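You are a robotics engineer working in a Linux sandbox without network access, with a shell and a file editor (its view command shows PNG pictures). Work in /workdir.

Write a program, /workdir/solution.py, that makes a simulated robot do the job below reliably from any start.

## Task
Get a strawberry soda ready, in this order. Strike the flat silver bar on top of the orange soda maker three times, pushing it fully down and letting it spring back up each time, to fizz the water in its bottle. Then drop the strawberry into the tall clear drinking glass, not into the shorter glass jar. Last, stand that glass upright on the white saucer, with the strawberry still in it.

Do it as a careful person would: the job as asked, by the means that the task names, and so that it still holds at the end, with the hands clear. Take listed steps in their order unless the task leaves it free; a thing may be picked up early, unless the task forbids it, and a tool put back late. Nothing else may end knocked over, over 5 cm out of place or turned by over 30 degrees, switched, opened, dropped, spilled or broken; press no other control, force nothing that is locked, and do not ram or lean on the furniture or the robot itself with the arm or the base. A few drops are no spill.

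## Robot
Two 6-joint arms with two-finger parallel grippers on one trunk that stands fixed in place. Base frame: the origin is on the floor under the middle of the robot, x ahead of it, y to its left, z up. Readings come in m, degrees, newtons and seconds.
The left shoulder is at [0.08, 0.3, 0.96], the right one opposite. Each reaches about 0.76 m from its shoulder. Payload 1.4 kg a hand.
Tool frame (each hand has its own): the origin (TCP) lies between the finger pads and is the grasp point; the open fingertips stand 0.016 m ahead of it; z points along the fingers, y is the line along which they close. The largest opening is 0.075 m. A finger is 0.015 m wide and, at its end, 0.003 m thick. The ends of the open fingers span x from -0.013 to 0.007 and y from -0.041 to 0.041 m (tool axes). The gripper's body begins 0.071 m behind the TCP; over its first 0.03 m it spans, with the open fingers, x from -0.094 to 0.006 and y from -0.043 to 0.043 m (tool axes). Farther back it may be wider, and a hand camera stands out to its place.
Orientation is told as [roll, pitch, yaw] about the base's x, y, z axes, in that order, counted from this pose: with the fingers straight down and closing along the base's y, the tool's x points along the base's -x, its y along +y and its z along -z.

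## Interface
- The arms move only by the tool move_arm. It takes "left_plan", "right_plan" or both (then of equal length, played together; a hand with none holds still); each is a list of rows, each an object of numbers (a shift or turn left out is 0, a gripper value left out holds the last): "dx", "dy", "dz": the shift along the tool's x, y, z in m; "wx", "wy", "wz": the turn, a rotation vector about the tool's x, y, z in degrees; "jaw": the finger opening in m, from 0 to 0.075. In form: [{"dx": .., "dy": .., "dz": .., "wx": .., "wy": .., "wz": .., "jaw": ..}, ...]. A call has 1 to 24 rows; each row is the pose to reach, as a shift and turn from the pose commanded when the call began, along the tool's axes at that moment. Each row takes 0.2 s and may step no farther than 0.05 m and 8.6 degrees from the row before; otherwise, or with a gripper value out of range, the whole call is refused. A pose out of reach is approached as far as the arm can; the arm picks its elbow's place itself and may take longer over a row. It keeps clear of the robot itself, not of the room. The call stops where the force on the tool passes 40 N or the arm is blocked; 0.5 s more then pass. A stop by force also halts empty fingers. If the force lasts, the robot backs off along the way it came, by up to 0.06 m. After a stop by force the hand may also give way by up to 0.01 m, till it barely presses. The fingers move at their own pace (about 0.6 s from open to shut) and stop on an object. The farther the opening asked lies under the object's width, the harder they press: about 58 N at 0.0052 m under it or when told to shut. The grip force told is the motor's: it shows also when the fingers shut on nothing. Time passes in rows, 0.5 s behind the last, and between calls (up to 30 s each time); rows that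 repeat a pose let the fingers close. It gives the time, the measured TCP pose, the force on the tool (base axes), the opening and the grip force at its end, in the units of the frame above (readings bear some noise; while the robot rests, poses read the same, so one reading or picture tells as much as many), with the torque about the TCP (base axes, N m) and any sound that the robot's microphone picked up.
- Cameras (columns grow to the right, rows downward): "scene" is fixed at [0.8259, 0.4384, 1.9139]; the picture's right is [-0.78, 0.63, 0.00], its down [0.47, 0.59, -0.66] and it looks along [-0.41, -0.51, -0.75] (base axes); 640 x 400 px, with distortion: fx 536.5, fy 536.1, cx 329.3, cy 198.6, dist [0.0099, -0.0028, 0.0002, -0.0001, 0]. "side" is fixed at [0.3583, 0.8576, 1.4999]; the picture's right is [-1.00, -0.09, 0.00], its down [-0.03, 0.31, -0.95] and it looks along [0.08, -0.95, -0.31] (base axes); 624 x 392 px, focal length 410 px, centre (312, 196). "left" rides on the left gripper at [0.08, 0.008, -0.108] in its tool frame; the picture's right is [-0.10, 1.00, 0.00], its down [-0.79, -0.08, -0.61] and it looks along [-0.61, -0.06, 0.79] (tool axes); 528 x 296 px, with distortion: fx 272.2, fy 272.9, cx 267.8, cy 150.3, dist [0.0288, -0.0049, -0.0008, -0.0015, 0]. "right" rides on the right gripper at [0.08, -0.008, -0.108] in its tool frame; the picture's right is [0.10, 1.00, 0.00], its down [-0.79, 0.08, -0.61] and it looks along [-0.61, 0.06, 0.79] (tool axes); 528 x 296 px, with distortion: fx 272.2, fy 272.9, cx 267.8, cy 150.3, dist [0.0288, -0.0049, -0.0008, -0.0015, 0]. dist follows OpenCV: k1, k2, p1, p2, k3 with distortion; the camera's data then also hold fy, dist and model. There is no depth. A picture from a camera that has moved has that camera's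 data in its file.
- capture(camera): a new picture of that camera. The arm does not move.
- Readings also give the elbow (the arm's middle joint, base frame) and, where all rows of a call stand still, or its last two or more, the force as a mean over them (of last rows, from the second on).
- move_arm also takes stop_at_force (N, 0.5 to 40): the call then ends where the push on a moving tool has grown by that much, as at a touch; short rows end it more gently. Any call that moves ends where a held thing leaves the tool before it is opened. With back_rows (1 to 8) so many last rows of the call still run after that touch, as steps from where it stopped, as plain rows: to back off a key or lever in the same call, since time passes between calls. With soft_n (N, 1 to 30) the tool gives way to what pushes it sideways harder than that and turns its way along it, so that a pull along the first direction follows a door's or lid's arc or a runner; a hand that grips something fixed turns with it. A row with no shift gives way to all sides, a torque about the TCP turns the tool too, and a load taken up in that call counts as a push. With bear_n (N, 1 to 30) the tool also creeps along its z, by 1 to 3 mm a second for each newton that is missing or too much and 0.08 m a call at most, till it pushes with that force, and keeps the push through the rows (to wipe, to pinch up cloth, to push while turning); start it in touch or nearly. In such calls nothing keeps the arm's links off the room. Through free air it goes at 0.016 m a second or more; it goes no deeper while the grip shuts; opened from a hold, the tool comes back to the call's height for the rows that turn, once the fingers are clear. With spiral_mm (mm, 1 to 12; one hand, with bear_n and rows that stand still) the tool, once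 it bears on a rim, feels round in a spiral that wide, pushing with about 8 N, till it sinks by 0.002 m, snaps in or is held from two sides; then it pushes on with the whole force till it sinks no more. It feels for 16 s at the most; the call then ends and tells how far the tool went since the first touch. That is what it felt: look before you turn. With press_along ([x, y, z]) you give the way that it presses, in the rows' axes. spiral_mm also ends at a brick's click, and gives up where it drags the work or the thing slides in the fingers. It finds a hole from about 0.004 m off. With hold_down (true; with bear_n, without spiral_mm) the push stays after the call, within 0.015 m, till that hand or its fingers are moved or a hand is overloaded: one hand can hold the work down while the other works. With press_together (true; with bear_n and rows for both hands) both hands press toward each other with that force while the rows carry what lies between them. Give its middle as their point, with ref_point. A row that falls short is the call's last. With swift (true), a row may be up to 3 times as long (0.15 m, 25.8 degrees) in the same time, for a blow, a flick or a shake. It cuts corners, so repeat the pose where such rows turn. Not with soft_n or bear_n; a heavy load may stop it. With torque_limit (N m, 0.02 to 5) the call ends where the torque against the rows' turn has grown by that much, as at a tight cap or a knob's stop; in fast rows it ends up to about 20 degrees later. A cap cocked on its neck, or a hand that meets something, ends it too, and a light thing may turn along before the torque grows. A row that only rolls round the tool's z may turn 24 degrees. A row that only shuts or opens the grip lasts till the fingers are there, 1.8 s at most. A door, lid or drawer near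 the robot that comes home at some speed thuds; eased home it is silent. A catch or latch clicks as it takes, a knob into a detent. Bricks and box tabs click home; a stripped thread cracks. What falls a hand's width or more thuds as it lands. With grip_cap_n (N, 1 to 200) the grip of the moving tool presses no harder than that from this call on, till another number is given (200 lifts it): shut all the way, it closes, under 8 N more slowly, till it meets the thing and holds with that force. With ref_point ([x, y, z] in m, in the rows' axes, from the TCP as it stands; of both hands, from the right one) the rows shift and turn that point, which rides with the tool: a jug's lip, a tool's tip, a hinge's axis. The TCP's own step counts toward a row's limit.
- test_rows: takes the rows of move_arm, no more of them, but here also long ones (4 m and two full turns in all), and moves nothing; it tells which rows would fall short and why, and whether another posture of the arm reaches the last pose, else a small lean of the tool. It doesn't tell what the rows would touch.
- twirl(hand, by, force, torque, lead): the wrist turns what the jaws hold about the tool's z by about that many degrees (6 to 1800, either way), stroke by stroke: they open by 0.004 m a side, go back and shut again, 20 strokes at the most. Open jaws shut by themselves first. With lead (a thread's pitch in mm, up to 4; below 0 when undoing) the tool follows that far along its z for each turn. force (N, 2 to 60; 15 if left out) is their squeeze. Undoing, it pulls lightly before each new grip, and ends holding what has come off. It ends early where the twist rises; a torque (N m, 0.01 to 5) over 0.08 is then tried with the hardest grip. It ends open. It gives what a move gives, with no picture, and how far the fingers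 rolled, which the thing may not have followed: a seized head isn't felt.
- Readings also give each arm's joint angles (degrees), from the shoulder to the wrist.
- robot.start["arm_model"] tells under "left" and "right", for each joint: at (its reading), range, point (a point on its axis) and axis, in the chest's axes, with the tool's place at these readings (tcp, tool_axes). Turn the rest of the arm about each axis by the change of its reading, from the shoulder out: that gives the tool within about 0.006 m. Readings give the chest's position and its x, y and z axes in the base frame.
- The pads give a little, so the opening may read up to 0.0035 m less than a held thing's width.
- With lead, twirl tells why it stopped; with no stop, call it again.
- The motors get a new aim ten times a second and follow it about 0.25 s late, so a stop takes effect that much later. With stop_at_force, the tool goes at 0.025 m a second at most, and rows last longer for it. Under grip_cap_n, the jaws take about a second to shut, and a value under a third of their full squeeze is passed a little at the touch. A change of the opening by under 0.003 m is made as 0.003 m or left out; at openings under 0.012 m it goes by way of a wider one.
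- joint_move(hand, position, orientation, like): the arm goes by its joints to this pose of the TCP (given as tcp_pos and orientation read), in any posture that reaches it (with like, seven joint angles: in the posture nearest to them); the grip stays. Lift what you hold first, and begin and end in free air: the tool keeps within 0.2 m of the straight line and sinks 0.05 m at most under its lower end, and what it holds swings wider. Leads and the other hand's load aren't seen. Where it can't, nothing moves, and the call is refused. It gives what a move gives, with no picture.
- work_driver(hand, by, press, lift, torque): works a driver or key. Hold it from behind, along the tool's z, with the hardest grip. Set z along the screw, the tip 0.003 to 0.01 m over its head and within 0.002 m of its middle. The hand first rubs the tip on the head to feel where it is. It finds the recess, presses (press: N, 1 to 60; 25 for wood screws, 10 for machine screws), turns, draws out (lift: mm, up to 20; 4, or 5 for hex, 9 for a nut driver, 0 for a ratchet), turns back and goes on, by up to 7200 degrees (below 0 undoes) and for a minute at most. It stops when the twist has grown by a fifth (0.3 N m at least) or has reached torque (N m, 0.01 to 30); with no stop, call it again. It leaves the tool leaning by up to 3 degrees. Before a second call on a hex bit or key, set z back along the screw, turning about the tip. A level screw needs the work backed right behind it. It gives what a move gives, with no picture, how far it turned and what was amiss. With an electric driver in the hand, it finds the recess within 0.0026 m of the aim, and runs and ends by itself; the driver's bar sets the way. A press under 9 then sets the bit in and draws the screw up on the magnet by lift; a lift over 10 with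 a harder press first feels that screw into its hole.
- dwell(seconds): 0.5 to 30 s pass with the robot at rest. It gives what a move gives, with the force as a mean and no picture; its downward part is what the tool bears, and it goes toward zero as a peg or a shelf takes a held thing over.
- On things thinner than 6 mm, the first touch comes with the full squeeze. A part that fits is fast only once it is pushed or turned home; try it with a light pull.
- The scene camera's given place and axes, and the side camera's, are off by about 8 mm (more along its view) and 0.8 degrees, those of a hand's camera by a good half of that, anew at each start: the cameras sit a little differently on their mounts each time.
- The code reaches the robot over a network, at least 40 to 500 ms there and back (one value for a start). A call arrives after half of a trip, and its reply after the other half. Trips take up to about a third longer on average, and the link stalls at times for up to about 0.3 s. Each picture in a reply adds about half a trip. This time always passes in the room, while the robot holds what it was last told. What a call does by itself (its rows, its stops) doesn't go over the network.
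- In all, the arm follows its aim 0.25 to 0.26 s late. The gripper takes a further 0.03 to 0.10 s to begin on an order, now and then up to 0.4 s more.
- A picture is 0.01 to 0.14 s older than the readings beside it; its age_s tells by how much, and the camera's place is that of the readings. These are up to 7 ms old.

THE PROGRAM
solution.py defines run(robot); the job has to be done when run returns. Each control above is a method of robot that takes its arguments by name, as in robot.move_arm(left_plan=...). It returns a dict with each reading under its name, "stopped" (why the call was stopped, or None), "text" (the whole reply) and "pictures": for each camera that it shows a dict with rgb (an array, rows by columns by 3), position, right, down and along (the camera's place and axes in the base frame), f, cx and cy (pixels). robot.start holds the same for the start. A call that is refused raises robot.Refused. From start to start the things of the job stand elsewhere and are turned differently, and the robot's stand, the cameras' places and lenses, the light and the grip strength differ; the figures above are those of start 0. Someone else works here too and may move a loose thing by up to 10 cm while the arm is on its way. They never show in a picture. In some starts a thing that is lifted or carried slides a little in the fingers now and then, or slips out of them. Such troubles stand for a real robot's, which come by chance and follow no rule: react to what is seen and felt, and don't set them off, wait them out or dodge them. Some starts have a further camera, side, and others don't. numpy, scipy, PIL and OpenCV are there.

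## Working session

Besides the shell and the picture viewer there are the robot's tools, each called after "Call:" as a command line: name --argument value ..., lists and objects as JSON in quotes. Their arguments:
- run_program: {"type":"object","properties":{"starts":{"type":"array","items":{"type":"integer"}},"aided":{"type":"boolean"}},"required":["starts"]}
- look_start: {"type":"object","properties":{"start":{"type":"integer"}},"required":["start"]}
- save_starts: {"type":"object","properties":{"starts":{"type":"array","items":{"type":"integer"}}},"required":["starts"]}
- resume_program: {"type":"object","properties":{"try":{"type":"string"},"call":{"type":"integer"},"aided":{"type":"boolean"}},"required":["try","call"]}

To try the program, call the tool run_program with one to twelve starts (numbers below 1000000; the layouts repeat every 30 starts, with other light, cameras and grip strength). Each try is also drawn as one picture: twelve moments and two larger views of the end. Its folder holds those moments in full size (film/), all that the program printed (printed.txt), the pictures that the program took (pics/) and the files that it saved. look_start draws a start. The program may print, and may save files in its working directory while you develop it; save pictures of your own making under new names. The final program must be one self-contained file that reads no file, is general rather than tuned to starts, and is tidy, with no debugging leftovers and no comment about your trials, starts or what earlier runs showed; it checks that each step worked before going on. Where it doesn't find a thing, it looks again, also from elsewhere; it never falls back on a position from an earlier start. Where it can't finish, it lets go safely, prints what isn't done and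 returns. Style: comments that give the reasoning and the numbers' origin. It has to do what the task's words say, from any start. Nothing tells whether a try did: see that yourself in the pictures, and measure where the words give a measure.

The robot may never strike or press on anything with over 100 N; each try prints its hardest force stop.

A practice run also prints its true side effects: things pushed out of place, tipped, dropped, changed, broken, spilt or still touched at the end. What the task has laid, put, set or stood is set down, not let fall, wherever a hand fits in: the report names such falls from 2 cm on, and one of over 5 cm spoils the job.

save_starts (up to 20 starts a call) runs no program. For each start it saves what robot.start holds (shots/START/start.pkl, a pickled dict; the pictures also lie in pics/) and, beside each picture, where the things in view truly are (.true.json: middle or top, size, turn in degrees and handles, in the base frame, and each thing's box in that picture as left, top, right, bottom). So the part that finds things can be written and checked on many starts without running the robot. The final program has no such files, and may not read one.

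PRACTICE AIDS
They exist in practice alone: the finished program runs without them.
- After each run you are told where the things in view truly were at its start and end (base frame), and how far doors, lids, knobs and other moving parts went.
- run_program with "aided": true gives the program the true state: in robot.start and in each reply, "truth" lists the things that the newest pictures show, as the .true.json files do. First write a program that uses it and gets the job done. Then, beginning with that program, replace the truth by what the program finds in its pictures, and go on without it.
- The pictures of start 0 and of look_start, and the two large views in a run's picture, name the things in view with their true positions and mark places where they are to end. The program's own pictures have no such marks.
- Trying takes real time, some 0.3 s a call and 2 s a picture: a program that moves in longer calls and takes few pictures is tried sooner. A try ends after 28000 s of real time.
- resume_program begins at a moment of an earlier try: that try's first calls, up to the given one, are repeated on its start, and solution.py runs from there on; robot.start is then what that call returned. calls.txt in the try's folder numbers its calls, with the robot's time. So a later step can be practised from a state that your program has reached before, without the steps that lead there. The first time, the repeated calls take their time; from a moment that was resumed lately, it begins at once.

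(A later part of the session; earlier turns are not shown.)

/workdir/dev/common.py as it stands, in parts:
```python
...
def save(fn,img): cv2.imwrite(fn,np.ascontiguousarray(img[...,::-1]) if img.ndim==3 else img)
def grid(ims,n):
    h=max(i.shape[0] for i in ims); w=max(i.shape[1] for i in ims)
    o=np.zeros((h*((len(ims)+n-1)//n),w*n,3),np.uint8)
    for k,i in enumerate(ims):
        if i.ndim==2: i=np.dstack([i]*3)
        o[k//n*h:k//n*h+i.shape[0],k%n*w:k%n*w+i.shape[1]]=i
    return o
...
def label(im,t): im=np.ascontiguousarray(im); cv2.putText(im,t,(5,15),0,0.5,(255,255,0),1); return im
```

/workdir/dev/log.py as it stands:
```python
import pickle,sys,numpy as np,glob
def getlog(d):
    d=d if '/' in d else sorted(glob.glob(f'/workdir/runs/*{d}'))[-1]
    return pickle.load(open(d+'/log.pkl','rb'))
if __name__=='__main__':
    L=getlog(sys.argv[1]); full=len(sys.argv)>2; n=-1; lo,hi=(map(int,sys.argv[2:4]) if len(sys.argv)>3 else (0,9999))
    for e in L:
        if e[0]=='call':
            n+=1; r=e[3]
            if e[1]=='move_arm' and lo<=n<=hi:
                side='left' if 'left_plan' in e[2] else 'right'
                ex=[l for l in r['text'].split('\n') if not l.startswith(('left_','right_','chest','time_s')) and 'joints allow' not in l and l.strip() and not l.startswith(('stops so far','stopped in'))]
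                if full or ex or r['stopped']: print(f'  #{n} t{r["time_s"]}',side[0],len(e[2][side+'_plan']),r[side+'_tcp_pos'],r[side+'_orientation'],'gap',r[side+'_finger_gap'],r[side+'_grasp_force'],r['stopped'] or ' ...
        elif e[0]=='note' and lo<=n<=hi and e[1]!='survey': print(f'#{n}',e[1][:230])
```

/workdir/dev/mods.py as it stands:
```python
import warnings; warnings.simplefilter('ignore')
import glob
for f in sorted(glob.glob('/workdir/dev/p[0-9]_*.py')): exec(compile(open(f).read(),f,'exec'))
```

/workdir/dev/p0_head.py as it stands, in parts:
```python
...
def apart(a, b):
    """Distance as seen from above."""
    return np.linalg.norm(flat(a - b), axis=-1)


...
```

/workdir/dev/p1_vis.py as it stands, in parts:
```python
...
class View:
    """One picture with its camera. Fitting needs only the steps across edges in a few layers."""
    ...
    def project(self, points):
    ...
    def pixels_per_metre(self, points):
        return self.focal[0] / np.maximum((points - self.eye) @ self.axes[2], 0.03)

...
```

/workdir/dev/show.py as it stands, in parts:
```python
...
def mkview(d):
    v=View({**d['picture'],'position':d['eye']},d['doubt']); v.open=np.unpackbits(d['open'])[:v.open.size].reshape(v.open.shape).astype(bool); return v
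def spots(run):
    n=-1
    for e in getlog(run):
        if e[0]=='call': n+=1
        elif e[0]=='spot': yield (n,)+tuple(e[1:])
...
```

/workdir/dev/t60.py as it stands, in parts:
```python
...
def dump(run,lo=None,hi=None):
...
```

Call:
run_program --starts '[111,112,113,114,115,116,117,118,119,120]'

```text
start 111: the program ran to its end; ended at 296 s after 218 calls; force stops 0; side effects: none; picture: runs/117_start111/film.png
truly, at the start (base frame, m): soda maker lever middle [0.766, 0.17, 1.245], turned to -0.0 degrees (shut 0.0, open 8.0); strawberry middle [0.499, 0.22, 0.905], turned 73.0 degrees; water glass middle [0.545, 0.001, 0.945], turned -116.0 degrees; saucer middle [0.508, 0.378, 0.902], turned -122.0 degrees; berry bowl middle [0.53, -0.55, 0.916], turned 90.0 degrees; utensil drawer middle [0.6, 0.4, 0.748], slid to 0.0 (shut 0.0, open 0.359); spoon drawer middle [0.601, -0.185, 0.748], slid to 0.0 (shut 0.0, open 0.359); scrub brush middle [0.51, 0.59, 0.925], turned 90.0 degrees; ice maker water jug middle [0.709, -0.306, 0.995], turned -90.0 degrees; ice bin middle [0.71, -0.194, 0.965], turned -90.0 degrees
truly, at the end (base frame, m): soda maker lever middle [0.766, 0.17, 1.245], turned to -0.0 degrees (shut 0.0, open 8.0); strawberry middle [0.521, 0.384, 0.92], turned 101.0 degrees; water glass middle [0.509, 0.379, 0.95], turned -68.0 degrees; saucer middle [0.508, 0.378, 0.902], turned -123.0 degrees; scrub brush middle [0.51, 0.59, 0.925], turned 90.0 degrees; berry bowl middle [0.53, -0.55, 0.916], turned 90.0 degrees; ice maker button middle [0.676, -0.31, 1.15], slid to -0.0 (shut 0.0, open 0.004)
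truly, parts that move: soda maker lever turns from 0 (shut) to 8 (open) degrees: -0 at the start, -0 to 7.3 on the way, -0 at the end; utensil drawer slides from 0 (shut) to 359 (open) mm: 0 at the start, 0 to 0 on the way, 0 at the end; spoon drawer slides from 0 (shut) to 359 (open) mm: 0 at the start, 0 to 0 on the way, 0 at the end; soda maker seal slides from 0 (shut) to 8 (open) mm: -0 at the start, -0 to 6.8 on the way, -0 at the end; water filter tap turns from 0 (shut) to 90 (open) degrees: -0 at the start, -0 to -0 on the way, -0 at the end; ice maker button slides from 0 (shut) to 4 (open) mm: -0 at the start, -0 to -0 on the way, -0 at the end; yogurt maker button slides from 0 (shut) to 4 (open) mm: -0 at the start, -0 to -0 on the way, -0 at the end; wrap drawer slides from 0 (shut) to 359 (open) mm: 0 at the start, 0 to 0 on the way, 0 at the end

start 112: the program ran to its end; ended at 314 s after 199 calls; force stops 0; side effects: none; picture: runs/117_start112/film.png
truly, at the start (base frame, m): soda maker lever middle [0.716, 0.02, 1.245], turned to -0.0 degrees (shut 0.0, open 8.0); strawberry middle [0.5, -0.026, 0.905], turned -40.0 degrees; water glass middle [0.388, -0.132, 0.945], turned 135.0 degrees; saucer middle [0.518, 0.106, 0.902], turned -1.0 degrees; scrub brush middle [0.46, 0.44, 0.925], turned 90.0 degrees; utensil drawer middle [0.55, 0.25, 0.748], slid to 0.0 (shut 0.0, open 0.359); spoon drawer middle [0.551, -0.335, 0.748], slid to 0.0 (shut 0.0, open 0.359); yogurt jar middle [0.53, 0.58, 0.933], turned -90.0 degrees; ice bin middle [0.66, -0.344, 0.965], turned -90.0 degrees; ice maker water jug middle [0.659, -0.456, 0.995], turned -90.0 degrees; yogurt maker button middle [0.638, 0.53, 0.934], slid to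 -0.0 (shut 0.0, open 0.004); filtered water jug middle [0.715, 0.3, 0.964], turned -90.0 degrees; gravity water filter middle [0.73, 0.3, 0.989], turned -90.0 degrees; berry bowl middle [0.48, -0.7, 0.916], turned 90.0 degrees; wrap drawer middle [0.545, 0.25, 0.518], slid to 0.0 (shut 0.0, open 0.359); ice maker button middle [0.626, -0.46, 1.15], slid to -0.0 (shut 0.0, open 0.004)
truly, at the end (base frame, m): soda maker lever middle [0.715, 0.016, 1.245], turned to -0.0 degrees (shut 0.0, open 8.0); strawberry middle [0.528, 0.095, 0.92], turned 8.0 degrees; water glass middle [0.52, 0.104, 0.95], turned 165.0 degrees; saucer middle [0.518, 0.106, 0.902], turned -1.0 degrees; scrub brush middle [0.46, 0.44, 0.925], turned 90.0 degrees; yogurt jar middle [0.53, 0.58, 0.933], turned -90.0 degrees; ice maker button middle [0.626, -0.46, 1.15], slid to -0.0 (shut 0.0, open 0.004); berry bowl middle [0.48, -0.7, 0.916], turned 90.0 degrees; yogurt maker button middle [0.638, 0.53, 0.934], slid to -0.0 (shut 0.0, open 0.004); ice maker water jug middle [0.659, -0.456, 0.995], turned -90.0 degrees; water filter tap middle [0.68, 0.267, 1.068], turned to -0.0 degrees (shut 0.0, open 90.0)
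truly, parts that move: soda maker lever turns from 0 (shut) to 8 (open) degrees: -0 at the start, -0 to 7.3 on the way, -0 at the end; utensil drawer slides from 0 (shut) to 359 (open) mm: 0 at the start, 0 to 0 on the way, 0 at the end; spoon drawer slides from 0 (shut) to 359 (open) mm: 0 at the start, 0 to 0 on the way, 0 at the end; yogurt maker button slides from 0 (shut) to 4 (open) mm: -0 at the start, -0 to -0 on the way, -0 at the end; wrap drawer slides from 0 (shut) to 359 (open) mm: 0 at the start, 0 to 0 on the way, 0 at the end; ice maker button slides from 0 (shut) to 4 (open) mm: -0 at the start, -0 to -0 on the way, -0 at the end; water filter tap turns from 0 (shut) to 90 (open) degrees: -0 at the start, -0 to -0 on the way, -0 at the end; soda maker seal slides from 0 (shut) to 8 (open) mm: -0 at the start, -0 to 6.8 on the way, -0 at the end

start 113: the program ran to its end; ended at 261 s after 187 calls; force stops 0; side effects: none; picture: runs/117_start113/film.png
truly, at the start (base frame, m): soda maker lever middle [0.716, 0.02, 1.245], turned to -0.0 degrees (shut 0.0, open 8.0); strawberry middle [0.433, -0.004, 0.905], turned 148.0 degrees; water glass middle [0.419, -0.114, 0.945], turned -138.0 degrees; saucer middle [0.486, 0.28, 0.902], turned 180.0 degrees; scrub brush middle [0.46, 0.44, 0.925], turned 90.0 degrees; spoon drawer middle [0.551, -0.335, 0.748], slid to 0.0 (shut 0.0, open 0.359); utensil drawer middle [0.55, 0.25, 0.748], slid to 0.0 (shut 0.0, open 0.359); ice bin middle [0.66, -0.344, 0.965], turned -90.0 degrees; ice maker water jug middle [0.659, -0.456, 0.995], turned -90.0 degrees; filtered water jug middle [0.715, 0.3, 0.964], turned -90.0 degrees; gravity water filter middle [0.73, 0.3, 0.989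], turned -90.0 degrees; berry bowl middle [0.48, -0.7, 0.916], turned 90.0 degrees; wrap drawer middle [0.545, 0.25, 0.518], slid to 0.0 (shut 0.0, open 0.359); ice maker button middle [0.626, -0.46, 1.15], slid to -0.0 (shut 0.0, open 0.004)
truly, at the end (base frame, m): soda maker lever middle [0.716, 0.02, 1.245], turned to -0.0 degrees (shut 0.0, open 8.0); strawberry middle [0.494, 0.291, 0.92], turned -139.0 degrees; water glass middle [0.489, 0.279, 0.95], turned -91.0 degrees; saucer middle [0.486, 0.28, 0.902], turned 180.0 degrees; scrub brush middle [0.46, 0.44, 0.925], turned 90.0 degrees; yogurt jar middle [0.53, 0.58, 0.933], turned -90.0 degrees; ice maker button middle [0.626, -0.46, 1.15], slid to -0.0 (shut 0.0, open 0.004); berry bowl middle [0.48, -0.7, 0.916], turned 90.0 degrees; ice maker water jug middle [0.659, -0.456, 0.995], turned -90.0 degrees; yogurt maker button middle [0.638, 0.53, 0.934], slid to -0.0 (shut 0.0, open 0.004); ice bin middle [0.66, -0.344, 0.965], turned -90.0 degrees
truly, parts that move: soda maker lever turns from 0 (shut) to 8 (open) degrees: -0 at the start, -0 to 7.3 on the way, -0 at the end; spoon drawer slides from 0 (shut) to 359 (open) mm: 0 at the start, 0 to 0 on the way, 0 at the end; utensil drawer slides from 0 (shut) to 359 (open) mm: 0 at the start, 0 to 0 on the way, 0 at the end; wrap drawer slides from 0 (shut) to 359 (open) mm: 0 at the start, 0 to 0 on the way, 0 at the end; ice maker button slides from 0 (shut) to 4 (open) mm: -0 at the start, -0 to -0 on the way, -0 at the end; water filter tap turns from 0 (shut) to 90 (open) degrees: -0 at the start, -0 to -0 on the way, -0 at the end; soda maker seal slides from 0 (shut) to 8 (open) mm: -0 at the start, -0 to 6.8 on the way, -0 at the end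; yogurt maker button slides from 0 (shut) to 4 (open) mm: -0 at the start, -0 to -0 on the way, -0 at the end

start 114: the program ran to its end; ended at 223 s after 182 calls; force stops 0; side effects: none; picture: runs/117_start114/film.png
truly, at the start (base frame, m): soda maker lever middle [0.716, 0.22, 1.245], turned to -0.0 degrees (shut 0.0, open 8.0); strawberry middle [0.467, 0.26, 0.905], turned 102.0 degrees; water glass middle [0.409, 0.087, 0.945], turned 73.0 degrees; saucer middle [0.516, 0.443, 0.902], turned -34.0 degrees; berry bowl middle [0.48, -0.5, 0.916], turned 90.0 degrees; utensil drawer middle [0.55, 0.45, 0.748], slid to 0.0 (shut 0.0, open 0.359); spoon drawer middle [0.551, -0.135, 0.748], slid to 0.0 (shut 0.0, open 0.359); ice maker water jug middle [0.659, -0.256, 0.995], turned -90.0 degrees; scrub brush middle [0.46, 0.64, 0.925], turned 90.0 degrees; soda maker bottle middle [0.68, 0.22, 1.012], turned -90.0 degrees; ice bin middle [0.66, -0.144, 0.965], turned -90.0 degrees; ice maker button middle [0.626, -0.26, 1.15], slid to -0.0 (shut 0.0, open 0.004)
truly, at the end (base frame, m): soda maker lever middle [0.716, 0.22, 1.245], turned to -0.0 degrees (shut 0.0, open 8.0); strawberry middle [0.53, 0.451, 0.92], turned 119.0 degrees; water glass middle [0.518, 0.445, 0.95], turned 121.0 degrees; saucer middle [0.516, 0.443, 0.902], turned -34.0 degrees; berry bowl middle [0.48, -0.5, 0.916], turned 90.0 degrees; scrub brush middle [0.46, 0.64, 0.925], turned 90.0 degrees; ice maker button middle [0.626, -0.26, 1.15], slid to -0.0 (shut 0.0, open 0.004); brown egg middle [0.505, -0.731, 0.922], turned 90.0 degrees; water filter tap middle [0.68, 0.467, 1.068], turned to -0.0 degrees (shut 0.0, open 90.0); blender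 speed dial middle [0.657, -0.58, 0.975], turned to 0.0 degrees (shut 0.0, open 120.0)
truly, parts that move: soda maker lever turns from 0 (shut) to 8 (open) degrees: -0 at the start, -0 to 7.3 on the way, -0 at the end; utensil drawer slides from 0 (shut) to 359 (open) mm: 0 at the start, 0 to 0 on the way, 0 at the end; spoon drawer slides from 0 (shut) to 359 (open) mm: 0 at the start, 0 to 0 on the way, 0 at the end; ice maker button slides from 0 (shut) to 4 (open) mm: -0 at the start, -0 to -0 on the way, -0 at the end; soda maker seal slides from 0 (shut) to 8 (open) mm: -0 at the start, -0 to 6.8 on the way, -0 at the end; blender speed dial turns from 0 (shut) to 120 (open) degrees: 0 at the start, 0 to 0 on the way, 0 at the end; water filter tap turns from 0 (shut) to 90 (open) degrees: -0 at the start, -0 to -0 on the way, -0 at the end; yogurt maker button slides from 0 (shut) to 4 (open) mm: -0 at the start, -0 to -0 on the way, -0 at the end

start 115: the program ran to its end; ended at 319 s after 221 calls; force stops 0; side effects: none; picture: runs/117_start115/film.png
truly, at the start (base frame, m): soda maker lever middle [0.766, 0.17, 1.245], turned to -0.0 degrees (shut 0.0, open 8.0); strawberry middle [0.552, 0.246, 0.905], turned -150.0 degrees; water glass middle [0.469, 0.112, 0.945], turned -172.0 degrees; saucer middle [0.583, 0.383, 0.902], turned 3.0 degrees; berry bowl middle [0.53, -0.55, 0.916], turned 90.0 degrees; spoon drawer middle [0.601, -0.185, 0.748], slid to 0.0 (shut 0.0, open 0.359); utensil drawer middle [0.6, 0.4, 0.748], slid to 0.0 (shut 0.0, open 0.359); scrub brush middle [0.51, 0.59, 0.925], turned 90.0 degrees; ice maker water jug middle [0.709, -0.306, 0.995], turned -90.0 degrees; ice bin middle [0.71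, -0.194, 0.965], turned -90.0 degrees
truly, at the end (base frame, m): soda maker lever middle [0.766, 0.17, 1.245], turned to -0.0 degrees (shut 0.0, open 8.0); strawberry middle [0.577, 0.427, 0.92], turned -122.0 degrees; water glass middle [0.563, 0.428, 0.95], turned -137.0 degrees; saucer middle [0.558, 0.432, 0.902], turned 8.0 degrees; berry bowl middle [0.53, -0.55, 0.916], turned 90.0 degrees; scrub brush middle [0.51, 0.59, 0.925], turned 90.0 degrees; ice maker button middle [0.676, -0.31, 1.15], slid to -0.0 (shut 0.0, open 0.004)
truly, parts that move: soda maker lever turns from 0 (shut) to 8 (open) degrees: -0 at the start, -0 to 1.7 on the way, -0 at the end; spoon drawer slides from 0 (shut) to 359 (open) mm: 0 at the start, 0 to 0 on the way, 0 at the end; utensil drawer slides from 0 (shut) to 359 (open) mm: 0 at the start, 0 to 0 on the way, 0 at the end; water filter tap turns from 0 (shut) to 90 (open) degrees: -0 at the start, -0 to -0 on the way, -0 at the end; soda maker seal slides from 0 (shut) to 8 (open) mm: -0 at the start, -0 to 1.6 on the way, -0 at the end; ice maker button slides from 0 (shut) to 4 (open) mm: -0 at the start, -0 to -0 on the way, -0 at the end; yogurt maker button slides from 0 (shut) to 4 (open) mm: -0 at the start, -0 to -0 on the way, -0 at the end; wrap drawer slides from 0 (shut) to 359 (open) mm: 0 at the start, 0 to 0 on the way, 0 at the end

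start 116: the program ran to its end; ended at 238 s after 183 calls; force stops 0; side effects: none; picture: runs/117_start116/film.png
truly, at the start (base frame, m): soda maker lever middle [0.716, 0.02, 1.245], turned to -0.0 degrees (shut 0.0, open 8.0); strawberry middle [0.441, 0.008, 0.905], turned 3.0 degrees; water glass middle [0.436, -0.24, 0.945], turned -96.0 degrees; saucer middle [0.498, 0.148, 0.902], turned 105.0 degrees; scrub brush middle [0.46, 0.44, 0.925], turned 90.0 degrees; spoon drawer middle [0.551, -0.335, 0.748], slid to 0.0 (shut 0.0, open 0.359); utensil drawer middle [0.55, 0.25, 0.748], slid to 0.0 (shut 0.0, open 0.359); ice bin middle [0.66, -0.344, 0.965], turned -90.0 degrees; ice maker water jug middle [0.659, -0.456, 0.995], turned -90.0 degrees; filtered water jug middle [0.715, 0.3, 0.964], turned -90.0 degrees; gravity water filter middle [0.73, 0.3, 0.989], turned -90.0 degrees; berry bowl middle [0.48, -0.7, 0.916], turned 90.0 degrees; wrap drawer middle [0.545, 0.25, 0.518], slid to 0.0 (shut 0.0, open 0.359)
truly, at the end (base frame, m): soda maker lever middle [0.716, 0.02, 1.245], turned to -0.0 degrees (shut 0.0, open 8.0); strawberry middle [0.494, 0.148, 0.919], turned 7.0 degrees; water glass middle [0.5, 0.152, 0.95], turned -62.0 degrees; saucer middle [0.498, 0.148, 0.902], turned 105.0 degrees; scrub brush middle [0.46, 0.44, 0.925], turned 90.0 degrees; berry bowl middle [0.48, -0.7, 0.916], turned 90.0 degrees; ice maker water jug middle [0.659, -0.456, 0.995], turned -90.0 degrees; ice bin middle [0.66, -0.344, 0.965], turned -90.0 degrees
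truly, parts that move: soda maker lever turns from 0 (shut) to 8 (open) degrees: -0 at the start, -0 to 1.5 on the way, -0 at the end; spoon drawer slides from 0 (shut) to 359 (open) mm: 0 at the start, 0 to 0 on the way, 0 at the end; utensil drawer slides from 0 (shut) to 359 (open) mm: 0 at the start, 0 to 0 on the way, 0 at the end; wrap drawer slides from 0 (shut) to 359 (open) mm: 0 at the start, 0 to 0 on the way, 0 at the end; water filter tap turns from 0 (shut) to 90 (open) degrees: -0 at the start, -0 to -0 on the way, -0 at the end; soda maker seal slides from 0 (shut) to 8 (open) mm: -0 at the start, -0 to 1.4 on the way, -0 at the end; ice maker button slides from 0 (shut) to 4 (open) mm: -0 at the start, -0 to -0 on the way, -0 at the end; yogurt maker button slides from 0 (shut) to 4 (open) mm: -0 at the start, -0 to -0 on the way, -0 at the end

start 117: the program ran to its end; ended at 307 s after 215 calls; force stops 0; side effects: none; picture: runs/117_start117/film.png
truly, at the start (base frame, m): soda maker lever middle [0.716, -0.08, 1.245], turned to -0.0 degrees (shut 0.0, open 8.0); strawberry middle [0.435, -0.03, 0.905], turned -165.0 degrees; water glass middle [0.537, -0.28, 0.945], turned -164.0 degrees; saucer middle [0.521, 0.153, 0.902], turned -146.0 degrees; scrub brush middle [0.46, 0.34, 0.925], turned 90.0 degrees; yogurt jar middle [0.53, 0.48, 0.933], turned -90.0 degrees; spoon drawer middle [0.551, -0.435, 0.748], slid to 0.0 (shut 0.0, open 0.359); utensil drawer middle [0.55, 0.15, 0.748], slid to 0.0 (shut 0.0, open 0.359); yogurt maker button middle [0.638, 0.43, 0.934], slid to -0.0 (shut 0.0, open 0.004); yogurt starter cup middle [0.5, 0.64, 0.92], turned 90.0 degrees; ice bin middle [0.66, -0.444, 0.965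], turned -90.0 degrees; filtered water jug middle [0.715, 0.2, 0.964], turned -90.0 degrees; water filter tap middle [0.68, 0.167, 1.068], turned to -0.0 degrees (shut 0.0, open 90.0); gravity water filter middle [0.73, 0.2, 0.989], turned -90.0 degrees; soda maker bottle middle [0.68, -0.08, 1.012], turned -90.0 degrees; yogurt maker middle [0.715, 0.48, 0.955], turned -90.0 degrees
truly, at the end (base frame, m): soda maker lever middle [0.716, -0.08, 1.245], turned to -0.0 degrees (shut 0.0, open 8.0); strawberry middle [0.528, 0.168, 0.921], turned -152.0 degrees; water glass middle [0.518, 0.156, 0.95], turned -122.0 degrees; saucer middle [0.521, 0.153, 0.902], turned -146.0 degrees; scrub brush middle [0.46, 0.34, 0.925], turned 90.0 degrees; yogurt jar middle [0.53, 0.48, 0.933], turned -90.0 degrees; yogurt starter cup middle [0.5, 0.64, 0.92], turned 90.0 degrees; ice maker button middle [0.626, -0.56, 1.15], slid to -0.0 (shut 0.0, open 0.004); yogurt maker button middle [0.638, 0.43, 0.934], slid to -0.0 (shut 0.0, open 0.004); ice bin middle [0.66, -0.444, 0.965], turned -90.0 degrees; ice maker water jug middle [0.659, -0.556, 0.995], turned -90.0 degrees
truly, parts that move: soda maker lever turns from 0 (shut) to 8 (open) degrees: -0 at the start, -0 to 7.3 on the way, -0 at the end; spoon drawer slides from 0 (shut) to 359 (open) mm: 0 at the start, 0 to 0 on the way, 0 at the end; utensil drawer slides from 0 (shut) to 359 (open) mm: 0 at the start, 0 to 0 on the way, 0 at the end; yogurt maker button slides from 0 (shut) to 4 (open) mm: -0 at the start, -0 to -0 on the way, -0 at the end; water filter tap turns from 0 (shut) to 90 (open) degrees: -0 at the start, -0 to -0 on the way, -0 at the end; ice maker button slides from 0 (shut) to 4 (open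) mm: -0 at the start, -0 to -0 on the way, -0 at the end; soda maker seal slides from 0 (shut) to 8 (open) mm: -0 at the start, -0 to 6.8 on the way, -0 at the end; yogurt maker lid turns from 0 (shut) to 100 (open) degrees: -0 at the start, -0 to -0 on the way, -0 at the end

start 118: the program ran to its end; ended at 253 s after 194 calls; force stops 0; side effects: none; picture: runs/117_start118/film.png
truly, at the start (base frame, m): soda maker lever middle [0.716, -0.08, 1.245], turned to -0.0 degrees (shut 0.0, open 8.0); strawberry middle [0.541, -0.027, 0.905], turned 72.0 degrees; water glass middle [0.388, -0.206, 0.945], turned 15.0 degrees; saucer middle [0.522, 0.126, 0.902], turned 10.0 degrees; scrub brush middle [0.46, 0.34, 0.925], turned 90.0 degrees; yogurt jar middle [0.53, 0.48, 0.933], turned -90.0 degrees; spoon drawer middle [0.551, -0.435, 0.748], slid to 0.0 (shut 0.0, open 0.359); utensil drawer middle [0.55, 0.15, 0.748], slid to 0.0 (shut 0.0, open 0.359); yogurt maker button middle [0.638, 0.43, 0.934], slid to -0.0 (shut 0.0, open 0.004); ice bin middle [0.66, -0.444, 0.965], turned -90.0 degrees; yogurt starter cup middle [0.5, 0.64, 0.92], turned 90.0 degrees; ice maker water jug middle [0.659, -0.556, 0.995], turned -90.0 degrees; filtered water jug middle [0.715, 0.2, 0.964], turned -90.0 degrees; gravity water filter middle [0.73, 0.2, 0.989], turned -90.0 degrees; yogurt maker middle [0.715, 0.48, 0.955], turned -90.0 degrees
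truly, at the end (base frame, m): soda maker lever middle [0.716, -0.08, 1.245], turned to -0.0 degrees (shut 0.0, open 8.0); strawberry middle [0.512, 0.117, 0.921], turned 89.0 degrees; water glass middle [0.521, 0.13, 0.95], turned 57.0 degrees; saucer middle [0.522, 0.126, 0.902], turned 10.0 degrees; scrub brush middle [0.46, 0.34, 0.925], turned 90.0 degrees; yogurt jar middle [0.53, 0.48, 0.933], turned -90.0 degrees; yogurt starter cup middle [0.5, 0.64, 0.92], turned 90.0 degrees; ice maker button middle [0.626, -0.56, 1.15], slid to -0.0 (shut 0.0, open 0.004); yogurt maker button middle [0.638, 0.43, 0.934], slid to -0.0 (shut 0.0, open 0.004); ice bin middle [0.66, -0.444, 0.965], turned -90.0 degrees; ice maker water jug middle [0.659, -0.556, 0.995], turned -90.0 degrees
truly, parts that move: soda maker lever turns from 0 (shut) to 8 (open) degrees: -0 at the start, -0 to 7.3 on the way, -0 at the end; spoon drawer slides from 0 (shut) to 359 (open) mm: 0 at the start, 0 to 0 on the way, 0 at the end; utensil drawer slides from 0 (shut) to 359 (open) mm: 0 at the start, 0 to 0 on the way, 0 at the end; yogurt maker button slides from 0 (shut) to 4 (open) mm: -0 at the start, -0 to -0 on the way, -0 at the end; ice maker button slides from 0 (shut) to 4 (open) mm: -0 at the start, -0 to -0 on the way, -0 at the end; water filter tap turns from 0 (shut) to 90 (open) degrees: -0 at the start, -0 to -0 on the way, -0 at the end; soda maker seal slides from 0 (shut) to 8 (open) mm: -0 at the start, -0 to 6.8 on the way, -0 at the end; yogurt maker lid turns from 0 (shut) to 100 (open) degrees: -0 at the start, -0 to -0 on the way, -0 at the end

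start 119: the program ran to its end; ended at 281 s after 222 calls; force stops 0; side effects: none; picture: runs/117_start119/film.png
truly, at the start (base frame, m): soda maker lever middle [0.766, 0.22, 1.245], turned to -0.0 degrees (shut 0.0, open 8.0); strawberry middle [0.544, 0.153, 0.905], turned -20.0 degrees; water glass middle [0.539, -0.035, 0.945], turned -50.0 degrees; saucer middle [0.482, 0.391, 0.902], turned -158.0 degrees; berry bowl middle [0.53, -0.5, 0.916], turned 90.0 degrees; utensil drawer middle [0.6, 0.45, 0.748], slid to 0.0 (shut 0.0, open 0.359); spoon drawer middle [0.601, -0.135, 0.748], slid to 0.0 (shut 0.0, open 0.359); scrub brush middle [0.51, 0.64, 0.925], turned 90.0 degrees; ice maker water jug middle [0.709, -0.256, 0.995], turned -90.0 degrees; soda maker bottle middle [0.73, 0.22, 1.012], turned -90.0 degrees; ice bin middle [0.71, -0.144, 0.965], turned -90.0 degrees
truly, at the end (base frame, m): soda maker lever middle [0.766, 0.22, 1.245], turned to -0.0 degrees (shut 0.0, open 8.0); strawberry middle [0.472, 0.384, 0.92], turned 19.0 degrees; water glass middle [0.482, 0.393, 0.95], turned -3.0 degrees; saucer middle [0.482, 0.391, 0.902], turned -158.0 degrees; berry bowl middle [0.53, -0.5, 0.916], turned 90.0 degrees; scrub brush middle [0.51, 0.64, 0.925], turned 90.0 degrees
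truly, parts that move: soda maker lever turns from 0 (shut) to 8 (open) degrees: -0 at the start, -0 to 7.3 on the way, -0 at the end; utensil drawer slides from 0 (shut) to 359 (open) mm: 0 at the start, 0 to 0 on the way, 0 at the end; spoon drawer slides from 0 (shut) to 359 (open) mm: 0 at the start, 0 to 0 on the way, 0 at the end; soda maker seal slides from 0 (shut) to 8 (open) mm: -0 at the start, -0 to 6.8 on the way, -0 at the end; ice maker button slides from 0 (shut) to 4 (open) mm: -0 at the start, -0 to -0 on the way, -0 at the end; water filter tap turns from 0 (shut) to 90 (open) degrees: -0 at the start, -0 to -0 on the way, -0 at the end; yogurt maker button slides from 0 (shut) to 4 (open) mm: -0 at the start, -0 to -0 on the way, -0 at the end

start 120: the program ran to its end; ended at 397 s after 298 calls; force stops 0; side effects: none; picture: runs/117_start120/film.png
truly, at the start (base frame, m): soda maker lever middle [0.716, -0.08, 1.245], turned to -0.0 degrees (shut 0.0, open 8.0); strawberry middle [0.419, -0.131, 0.905], turned -74.0 degrees; water glass middle [0.503, -0.128, 0.945], turned 41.0 degrees; saucer middle [0.481, 0.111, 0.902], turned -14.0 degrees; scrub brush middle [0.46, 0.34, 0.925], turned 90.0 degrees; yogurt jar middle [0.53, 0.48, 0.933], turned -90.0 degrees; spoon drawer middle [0.551, -0.435, 0.748], slid to 0.0 (shut 0.0, open 0.359); utensil drawer middle [0.55, 0.15, 0.748], slid to 0.0 (shut 0.0, open 0.359); yogurt maker button middle [0.638, 0.43, 0.934], slid to -0.0 (shut 0.0, open 0.004); yogurt starter cup middle [0.5, 0.64, 0.92], turned 90.0 degrees; ice bin middle [0.66, -0.444, 0.965], turned -90.0 degrees; filtered water jug middle [0.715, 0.2, 0.964], turned -90.0 degrees; water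 filter tap middle [0.68, 0.167, 1.068], turned to -0.0 degrees (shut 0.0, open 90.0); gravity water filter middle [0.73, 0.2, 0.989], turned -90.0 degrees; soda maker bottle middle [0.68, -0.08, 1.012], turned -90.0 degrees
truly, at the end (base frame, m): soda maker lever middle [0.716, -0.08, 1.245], turned to -0.0 degrees (shut 0.0, open 8.0); strawberry middle [0.486, 0.125, 0.92], turned -52.0 degrees; water glass middle [0.478, 0.115, 0.95], turned 75.0 degrees; saucer middle [0.481, 0.111, 0.902], turned -15.0 degrees; scrub brush middle [0.46, 0.34, 0.925], turned 90.0 degrees; yogurt jar middle [0.53, 0.48, 0.933], turned -90.0 degrees; yogurt starter cup middle [0.5, 0.64, 0.92], turned 90.0 degrees; ice maker button middle [0.626, -0.56, 1.15], slid to -0.0 (shut 0.0, open 0.004); yogurt maker button middle [0.638, 0.43, 0.934], slid to -0.0 (shut 0.0, open 0.004); ice maker water jug middle [0.659, -0.556, 0.995], turned -90.0 degrees; ice bin middle [0.66, -0.444, 0.965], turned -90.0 degrees
truly, parts that move: soda maker lever turns from 0 (shut) to 8 (open) degrees: -0 at the start, -0 to 7.3 on the way, -0 at the end; spoon drawer slides from 0 (shut) to 359 (open) mm: 0 at the start, 0 to 0 on the way, 0 at the end; utensil drawer slides from 0 (shut) to 359 (open) mm: 0 at the start, 0 to 0 on the way, 0 at the end; yogurt maker button slides from 0 (shut) to 4 (open) mm: -0 at the start, -0 to -0 on the way, -0 at the end; water filter tap turns from 0 (shut) to 90 (open) degrees: -0 at the start, -0 to -0 on the way, -0 at the end; ice maker button slides from 0 (shut) to 4 (open) mm: -0 at the start, -0 to -0 on the way, -0 at the end; soda maker seal slides from 0 (shut) to 8 (open) mm: -0 at the start, -0 to 6.8 on the way, -0 at the end; yogurt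 maker lid turns from 0 (shut) to 100 (open) degrees: -0 at the start, -0 to -0 on the way, -0 at the end
Not done: stand the glass on the saucer (the strawberry is nowhere to be seen).
```

View /workdir/runs/117_start120/film.png

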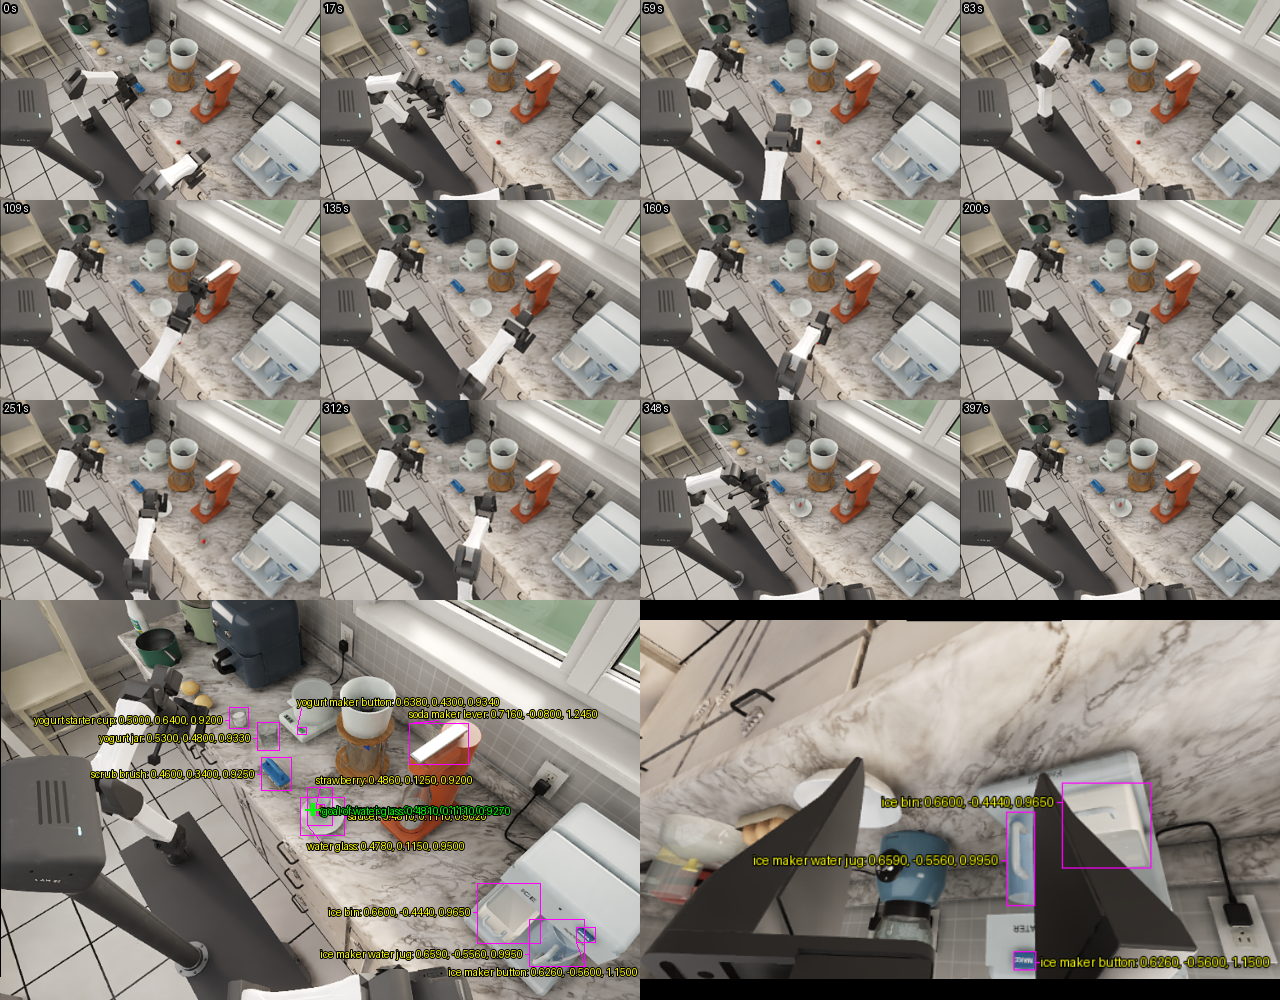

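```bash
cd /workdir/runs/117_start120; ls pics | grep png | tail -50 | tr '\n' ' '; sed -n 215,300p calls.txt | cut -c1-130
```

```text
192_right.png 195_right.png 199_right.png 202_right.png 205_right.png 211_right.png 213_right.png 216_right.png 220_right.png 223_right.png 229_right.png 237_right.png 240_right.png 243_right.png 246_right.png 248_right.png 250_right.png 252_right.png 254_right.png 257_right.png 259_right.png 267_right.png 275_left.png 277_left.png 279_left.png 281_left.png 283_left.png 285_left.png 288_left.png 289_scene.png 290_side.png 294_right.png 296_right.png 298_right.png 299_scene.png 300_side.png 304_left.png 306_left.png 308_left.png 310_left.png 312_left.png 313_scene.png 314_side.png 318_right.png 320_right.png 322_right.png 323_scene.png 324_side.png 328_left.png 330_left.png 215 304.7 s capture
216 306.2 s move_arm
217 306.4 s capture
218 307.7 s move_arm
219 307.9 s capture
220 309.2 s move_arm
221 309.4 s capture
222 310.7 s move_arm
223 310.9 s capture
224 312.3 s move_arm
225 312.4 s capture
226 313.8 s move_arm
227 313.9 s capture
228 314.9 s move_arm
229 315.7 s move_arm
230 316.6 s move_arm
231 317.5 s move_arm
232 318.4 s move_arm
233 319.2 s move_arm
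234 320.1 s move_arm
235 320.3 s capture
236 323.0 s move_arm
237 324.9 s move_arm
238 326.5 s move_arm
239 328.8 s move_arm
240 331.6 s move_arm
241 334.7 s move_arm
242 334.9 s capture
243 337.1 s move_arm
244 337.2 s capture
245 339.3 s move_arm
246 339.4 s capture
247 341.0 s move_arm
248 341.2 s capture
249 343.7 s move_arm
250 343.9 s capture
251 345.8 s move_arm
252 346.0 s capture
253 347.8 s move_arm
254 347.9 s capture
255 348.1 s capture
256 348.4 s capture
257 349.4 s move_arm
258 351.9 s move_arm
259 352.9 s move_arm
260 353.1 s capture
261 355.0 s move_arm
262 355.2 s capture
263 356.9 s move_arm
264 357.1 s capture
265 357.4 s capture
266 357.6 s capture
267 358.6 s move_arm
268 361.1 s move_arm
269 364.6 s move_arm
270 364.7 s capture
271 366.5 s move_arm
272 366.6 s capture
273 368.8 s move_arm
274 369.0 s capture
275 370.9 s move_arm
276 371.1 s capture
277 372.8 s move_arm
278 373.0 s capture
279 373.3 s capture
280 373.5 s capture
281 374.5 s move_arm
282 377.4 s move_arm
283 379.2 s move_arm
284 379.3 s capture
285 381.3 s move_arm
286 381.4 s capture
287 383.2 s move_arm
288 383.3 s capture
289 383.6 s capture
290 383.8 s capture
291 384.9 s move_arm
292 387.7 s move_arm
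293 390.6 s move_arm
294 390.8 s capture
295 393.4 s move_arm
296 393.5 s capture
297 395.3 s move_arm
298 397.4 s move_arm
```

```bash
cd /workdir/dev; cat > t107.py <<'E'
import sys,json
from show import *
from PIL import Image
def load(run,name):
    d=json.load(open(f'/workdir/runs/{run}/pics/{name}.json')); d['rgb']=np.array(Image.open(f'/workdir/runs/{run}/pics/{name}.png').convert('RGB')); return d
if __name__=='__main__':
    ims=[]
    for nm in sys.argv[2:]:
        v=View(load(sys.argv[1],nm),0.055); red=cv2.GaussianBlur(v.layers['red'],(0,0),.7)
        g=np.clip(red*200+60,0,255).astype(np.uint8); g=np.dstack([g]*3); g[red>.55]=(0,255,0)
        ims+=[label(v.rgb.copy(),nm),g]
        print(nm,red[:150,180:350].max().round(2))
    save('/workdir/dev/o.png',grid(ims,2))
E
python3 t107.py 117_start120 275_left 277_left 279_left 330_left
```

```text
275_left 0.55
277_left 0.42
279_left 0.42
330_left 0.32
```

View /workdir/dev/o.png

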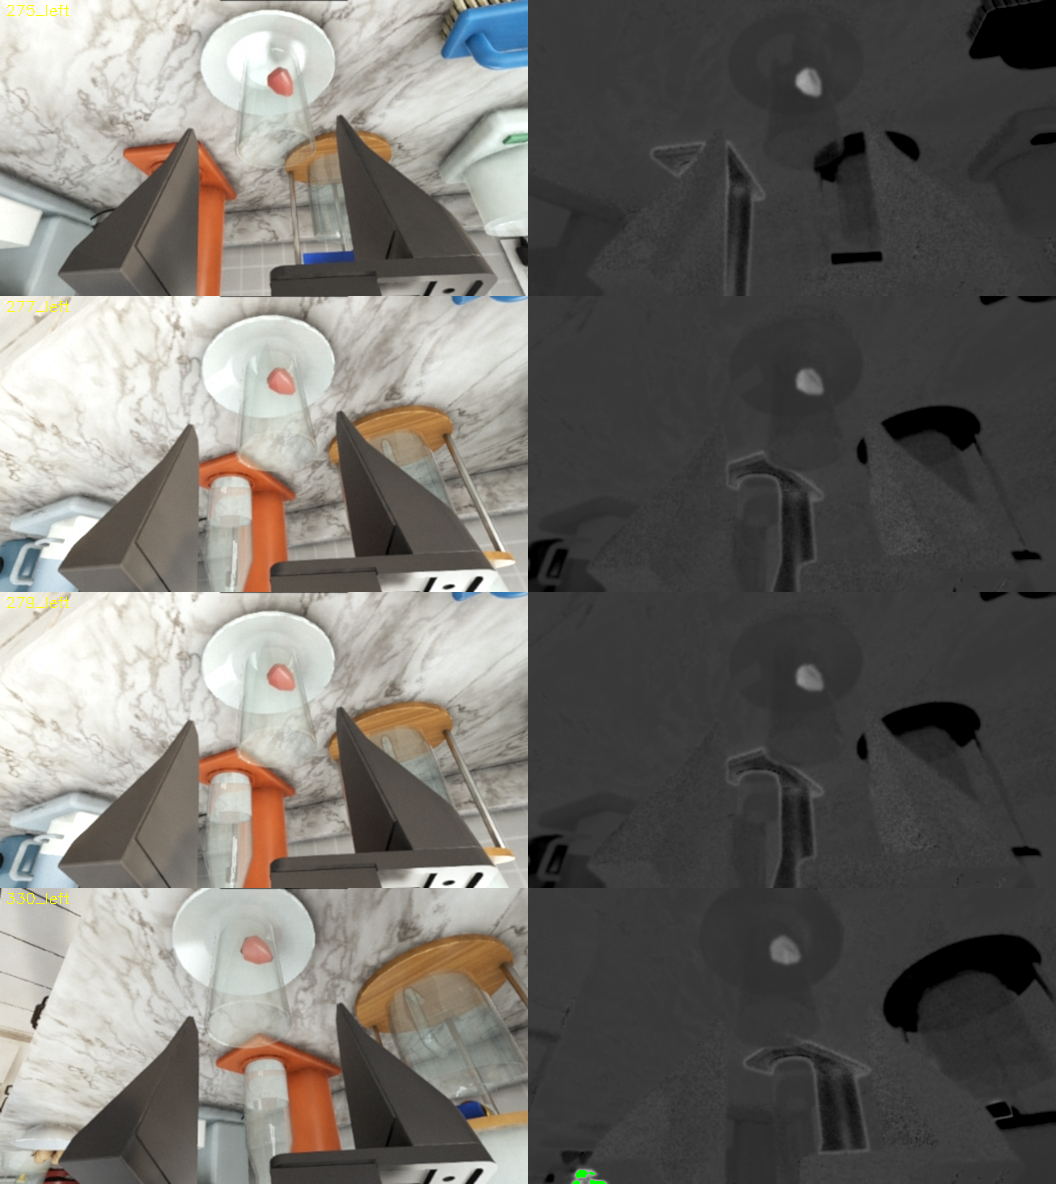

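```bash
cd /workdir/dev; cat > t108.py <<'E'
import sys,glob,os,pickle,collections
from show import *
rows=[]
for d in sorted(glob.glob('/workdir/runs/*_start*')):
    k=int(d.split('/')[-1][:3])
    if k<45 or not os.path.exists(d+'/log.pkl'): continue
    try: S=list(spots(d))
    except Exception: continue
    for n,name,dd,found,T in S:
        if name not in('strawberry','glass','watch') or 'strawberry' not in T or 'water glass' not in T: continue
        c=np.array(T['strawberry']['centre']); g=np.array(T['water glass']['centre']); v=mkview(dd)
        inside=apart(c,g)<0.03 and c[2]<g[2]+.02
        if name=='glass' and not inside: continue
        p=v.project(c[None])[0]; r=0.035*v.pixels_per_metre(c)
        H,W=v.open.shape
        if not(10<p[0]<W-10 and 10<p[1]<H-10): continue
        yy,xx=np.mgrid[:H,:W]; m=((xx-p[0])**2+(yy-p[1])**2<r*r)&v.open
        if not m.any(): continue
        red=cv2.GaussianBlur(v.layers['red'],(0,0),.7); pk=red[m].max(); body=red[m&(red>0.3*pk)]
        rows.append((d.split('/')[-1],n,name,inside,float(pk),float(np.median(body)) if len(body) else 0,float(np.linalg.norm(v.eye-c)), apart(g,np.array(T['saucer']['centre']))<.03))
pickle.dump(rows,open('t108.pkl','wb'))
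for key in (('strawberry',False),('glass',True),('watch',True)):
  for ons in (False,True):
    R=[r for r in rows if (r[2],r[3])==key and r[7]==ons]
    if not R: continue
    print(key,ons,len(R),'peak',np.percentile([r[4] for r in R],[0,1,5,25,50,100]).round(2),'median',np.percentile([r[5] for r in R],[0,1,5,25,50,100]).round(2))
    print('   ',[(r[0],r[1],round(r[4],2),round(r[5],2)) for r in sorted(R,key=lambda r:r[4])[:8]])
E
timeout 570 python3 t108.py
```

```text
('strawberry', False) False 324 peak [0.91 0.95 1.01 1.11 1.26 1.74] median [0.58 0.59 0.63 0.79 0.9  1.27]
    [('060_start67', 72, 0.91, 0.72), ('060_start67', 42, 0.92, 0.71), ('108_start66', 66, 0.95, 0.61), ('095_start66', 68, 0.95, 0.6), ('051_start66', 85, 0.95, 0.6), ('115_start25', 71, 0.96, 0.72), ('115_start66', 38, 0.96, 0.59), ('078_start66', 67, 0.98, 0.59)]
('glass', True) False 429 peak [0.55 0.59 0.63 0.72 0.78 1.2 ] median [0.34 0.37 0.4  0.51 0.56 0.92]
    [('115_start36', 164, 0.55, 0.4), ('115_start36', 157, 0.56, 0.38), ('115_start36', 189, 0.57, 0.36), ('078_start66', 119, 0.58, 0.37), ('115_start36', 187, 0.59, 0.37), ('055_start66', 138, 0.59, 0.4), ('095_start66', 135, 0.6, 0.4), ('095_start74', 170, 0.6, 0.37)]
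('glass', True) True 96 peak [0.57 0.6  0.64 0.75 0.85 1.07] median [0.38 0.41 0.42 0.52 0.58 0.86]
    [('095_start74', 209, 0.57, 0.45), ('108_start36', 231, 0.6, 0.44), ('108_start36', 192, 0.61, 0.42), ('108_start36', 195, 0.61, 0.43), ('108_start36', 238, 0.61, 0.42), ('078_start72', 358, 0.65, 0.42), ('051_start57', 175, 0.65, 0.48), ('095_start66', 169, 0.66, 0.44)]
('watch', True) False 515 peak [0.6  0.62 0.68 0.77 0.82 1.43] median [0.35 0.39 0.46 0.54 0.59 0.82]
    [('115_start36', 200, 0.6, 0.47), ('115_start36', 192, 0.61, 0.39), ('115_start36', 204, 0.62, 0.46), ('078_start66', 128, 0.62, 0.35), ('108_start36', 157, 0.62, 0.44), ('108_start66', 130, 0.62, 0.37), ('095_start66', 139, 0.63, 0.4), ('108_start66', 146, 0.63, 0.42)]
('watch', True) True 85 peak [0.63 0.63 0.69 0.79 0.83 1.1 ] median [0.45 0.45 0.47 0.52 0.59 0.8 ]
    [('108_start36', 159, 0.63, 0.46), ('115_start36', 210, 0.63, 0.46), ('108_start36', 198, 0.66, 0.46), ('055_start36', 148, 0.68, 0.49), ('108_start36', 201, 0.69, 0.52), ('108_start36', 241, 0.69, 0.48), ('108_start36', 203, 0.7, 0.51), ('078_start66', 144, 0.73, 0.48)]
```

```bash
cd /workdir/dev; ls ../runs/117_start120/pics | grep png | tr '\n' ' ' | cut -c1-1200; python3 t107.py 117_start120 192_right 199_right 240_right 254_right
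```

```text
000_left.png 000_right.png 000_scene.png 000_side.png 012_left.png 014_left.png 017_left.png 018_scene.png 019_side.png 024_right.png 026_right.png 028_right.png 029_scene.png 030_side.png 035_right.png 041_left.png 046_right.png 051_left.png 056_right.png 059_right.png 061_right.png 066_right.png 068_right.png 097_right.png 099_right.png 102_right.png 106_right.png 181_right.png 187_right.png 190_right.png 192_right.png 195_right.png 199_right.png 202_right.png 205_right.png 211_right.png 213_right.png 216_right.png 220_right.png 223_right.png 229_right.png 237_right.png 240_right.png 243_right.png 246_right.png 248_right.png 250_right.png 252_right.png 254_right.png 257_right.png 259_right.png 267_right.png 275_left.png 277_left.png 279_left.png 281_left.png 283_left.png 285_left.png 288_left.png 289_scene.png 290_side.png 294_right.png 296_right.png 298_right.png 299_scene.png 300_side.png 304_left.png 306_left.png 308_left.png 310_left.png 312_left.png 313_scene.png 314_side.png 318_right.png 320_right.png 322_right.png 323_scene.png 324_side.png 328_left.png 330_left.png 
192_right 0.9
199_right 0.06
240_right 0.96
254_right 0.89
```

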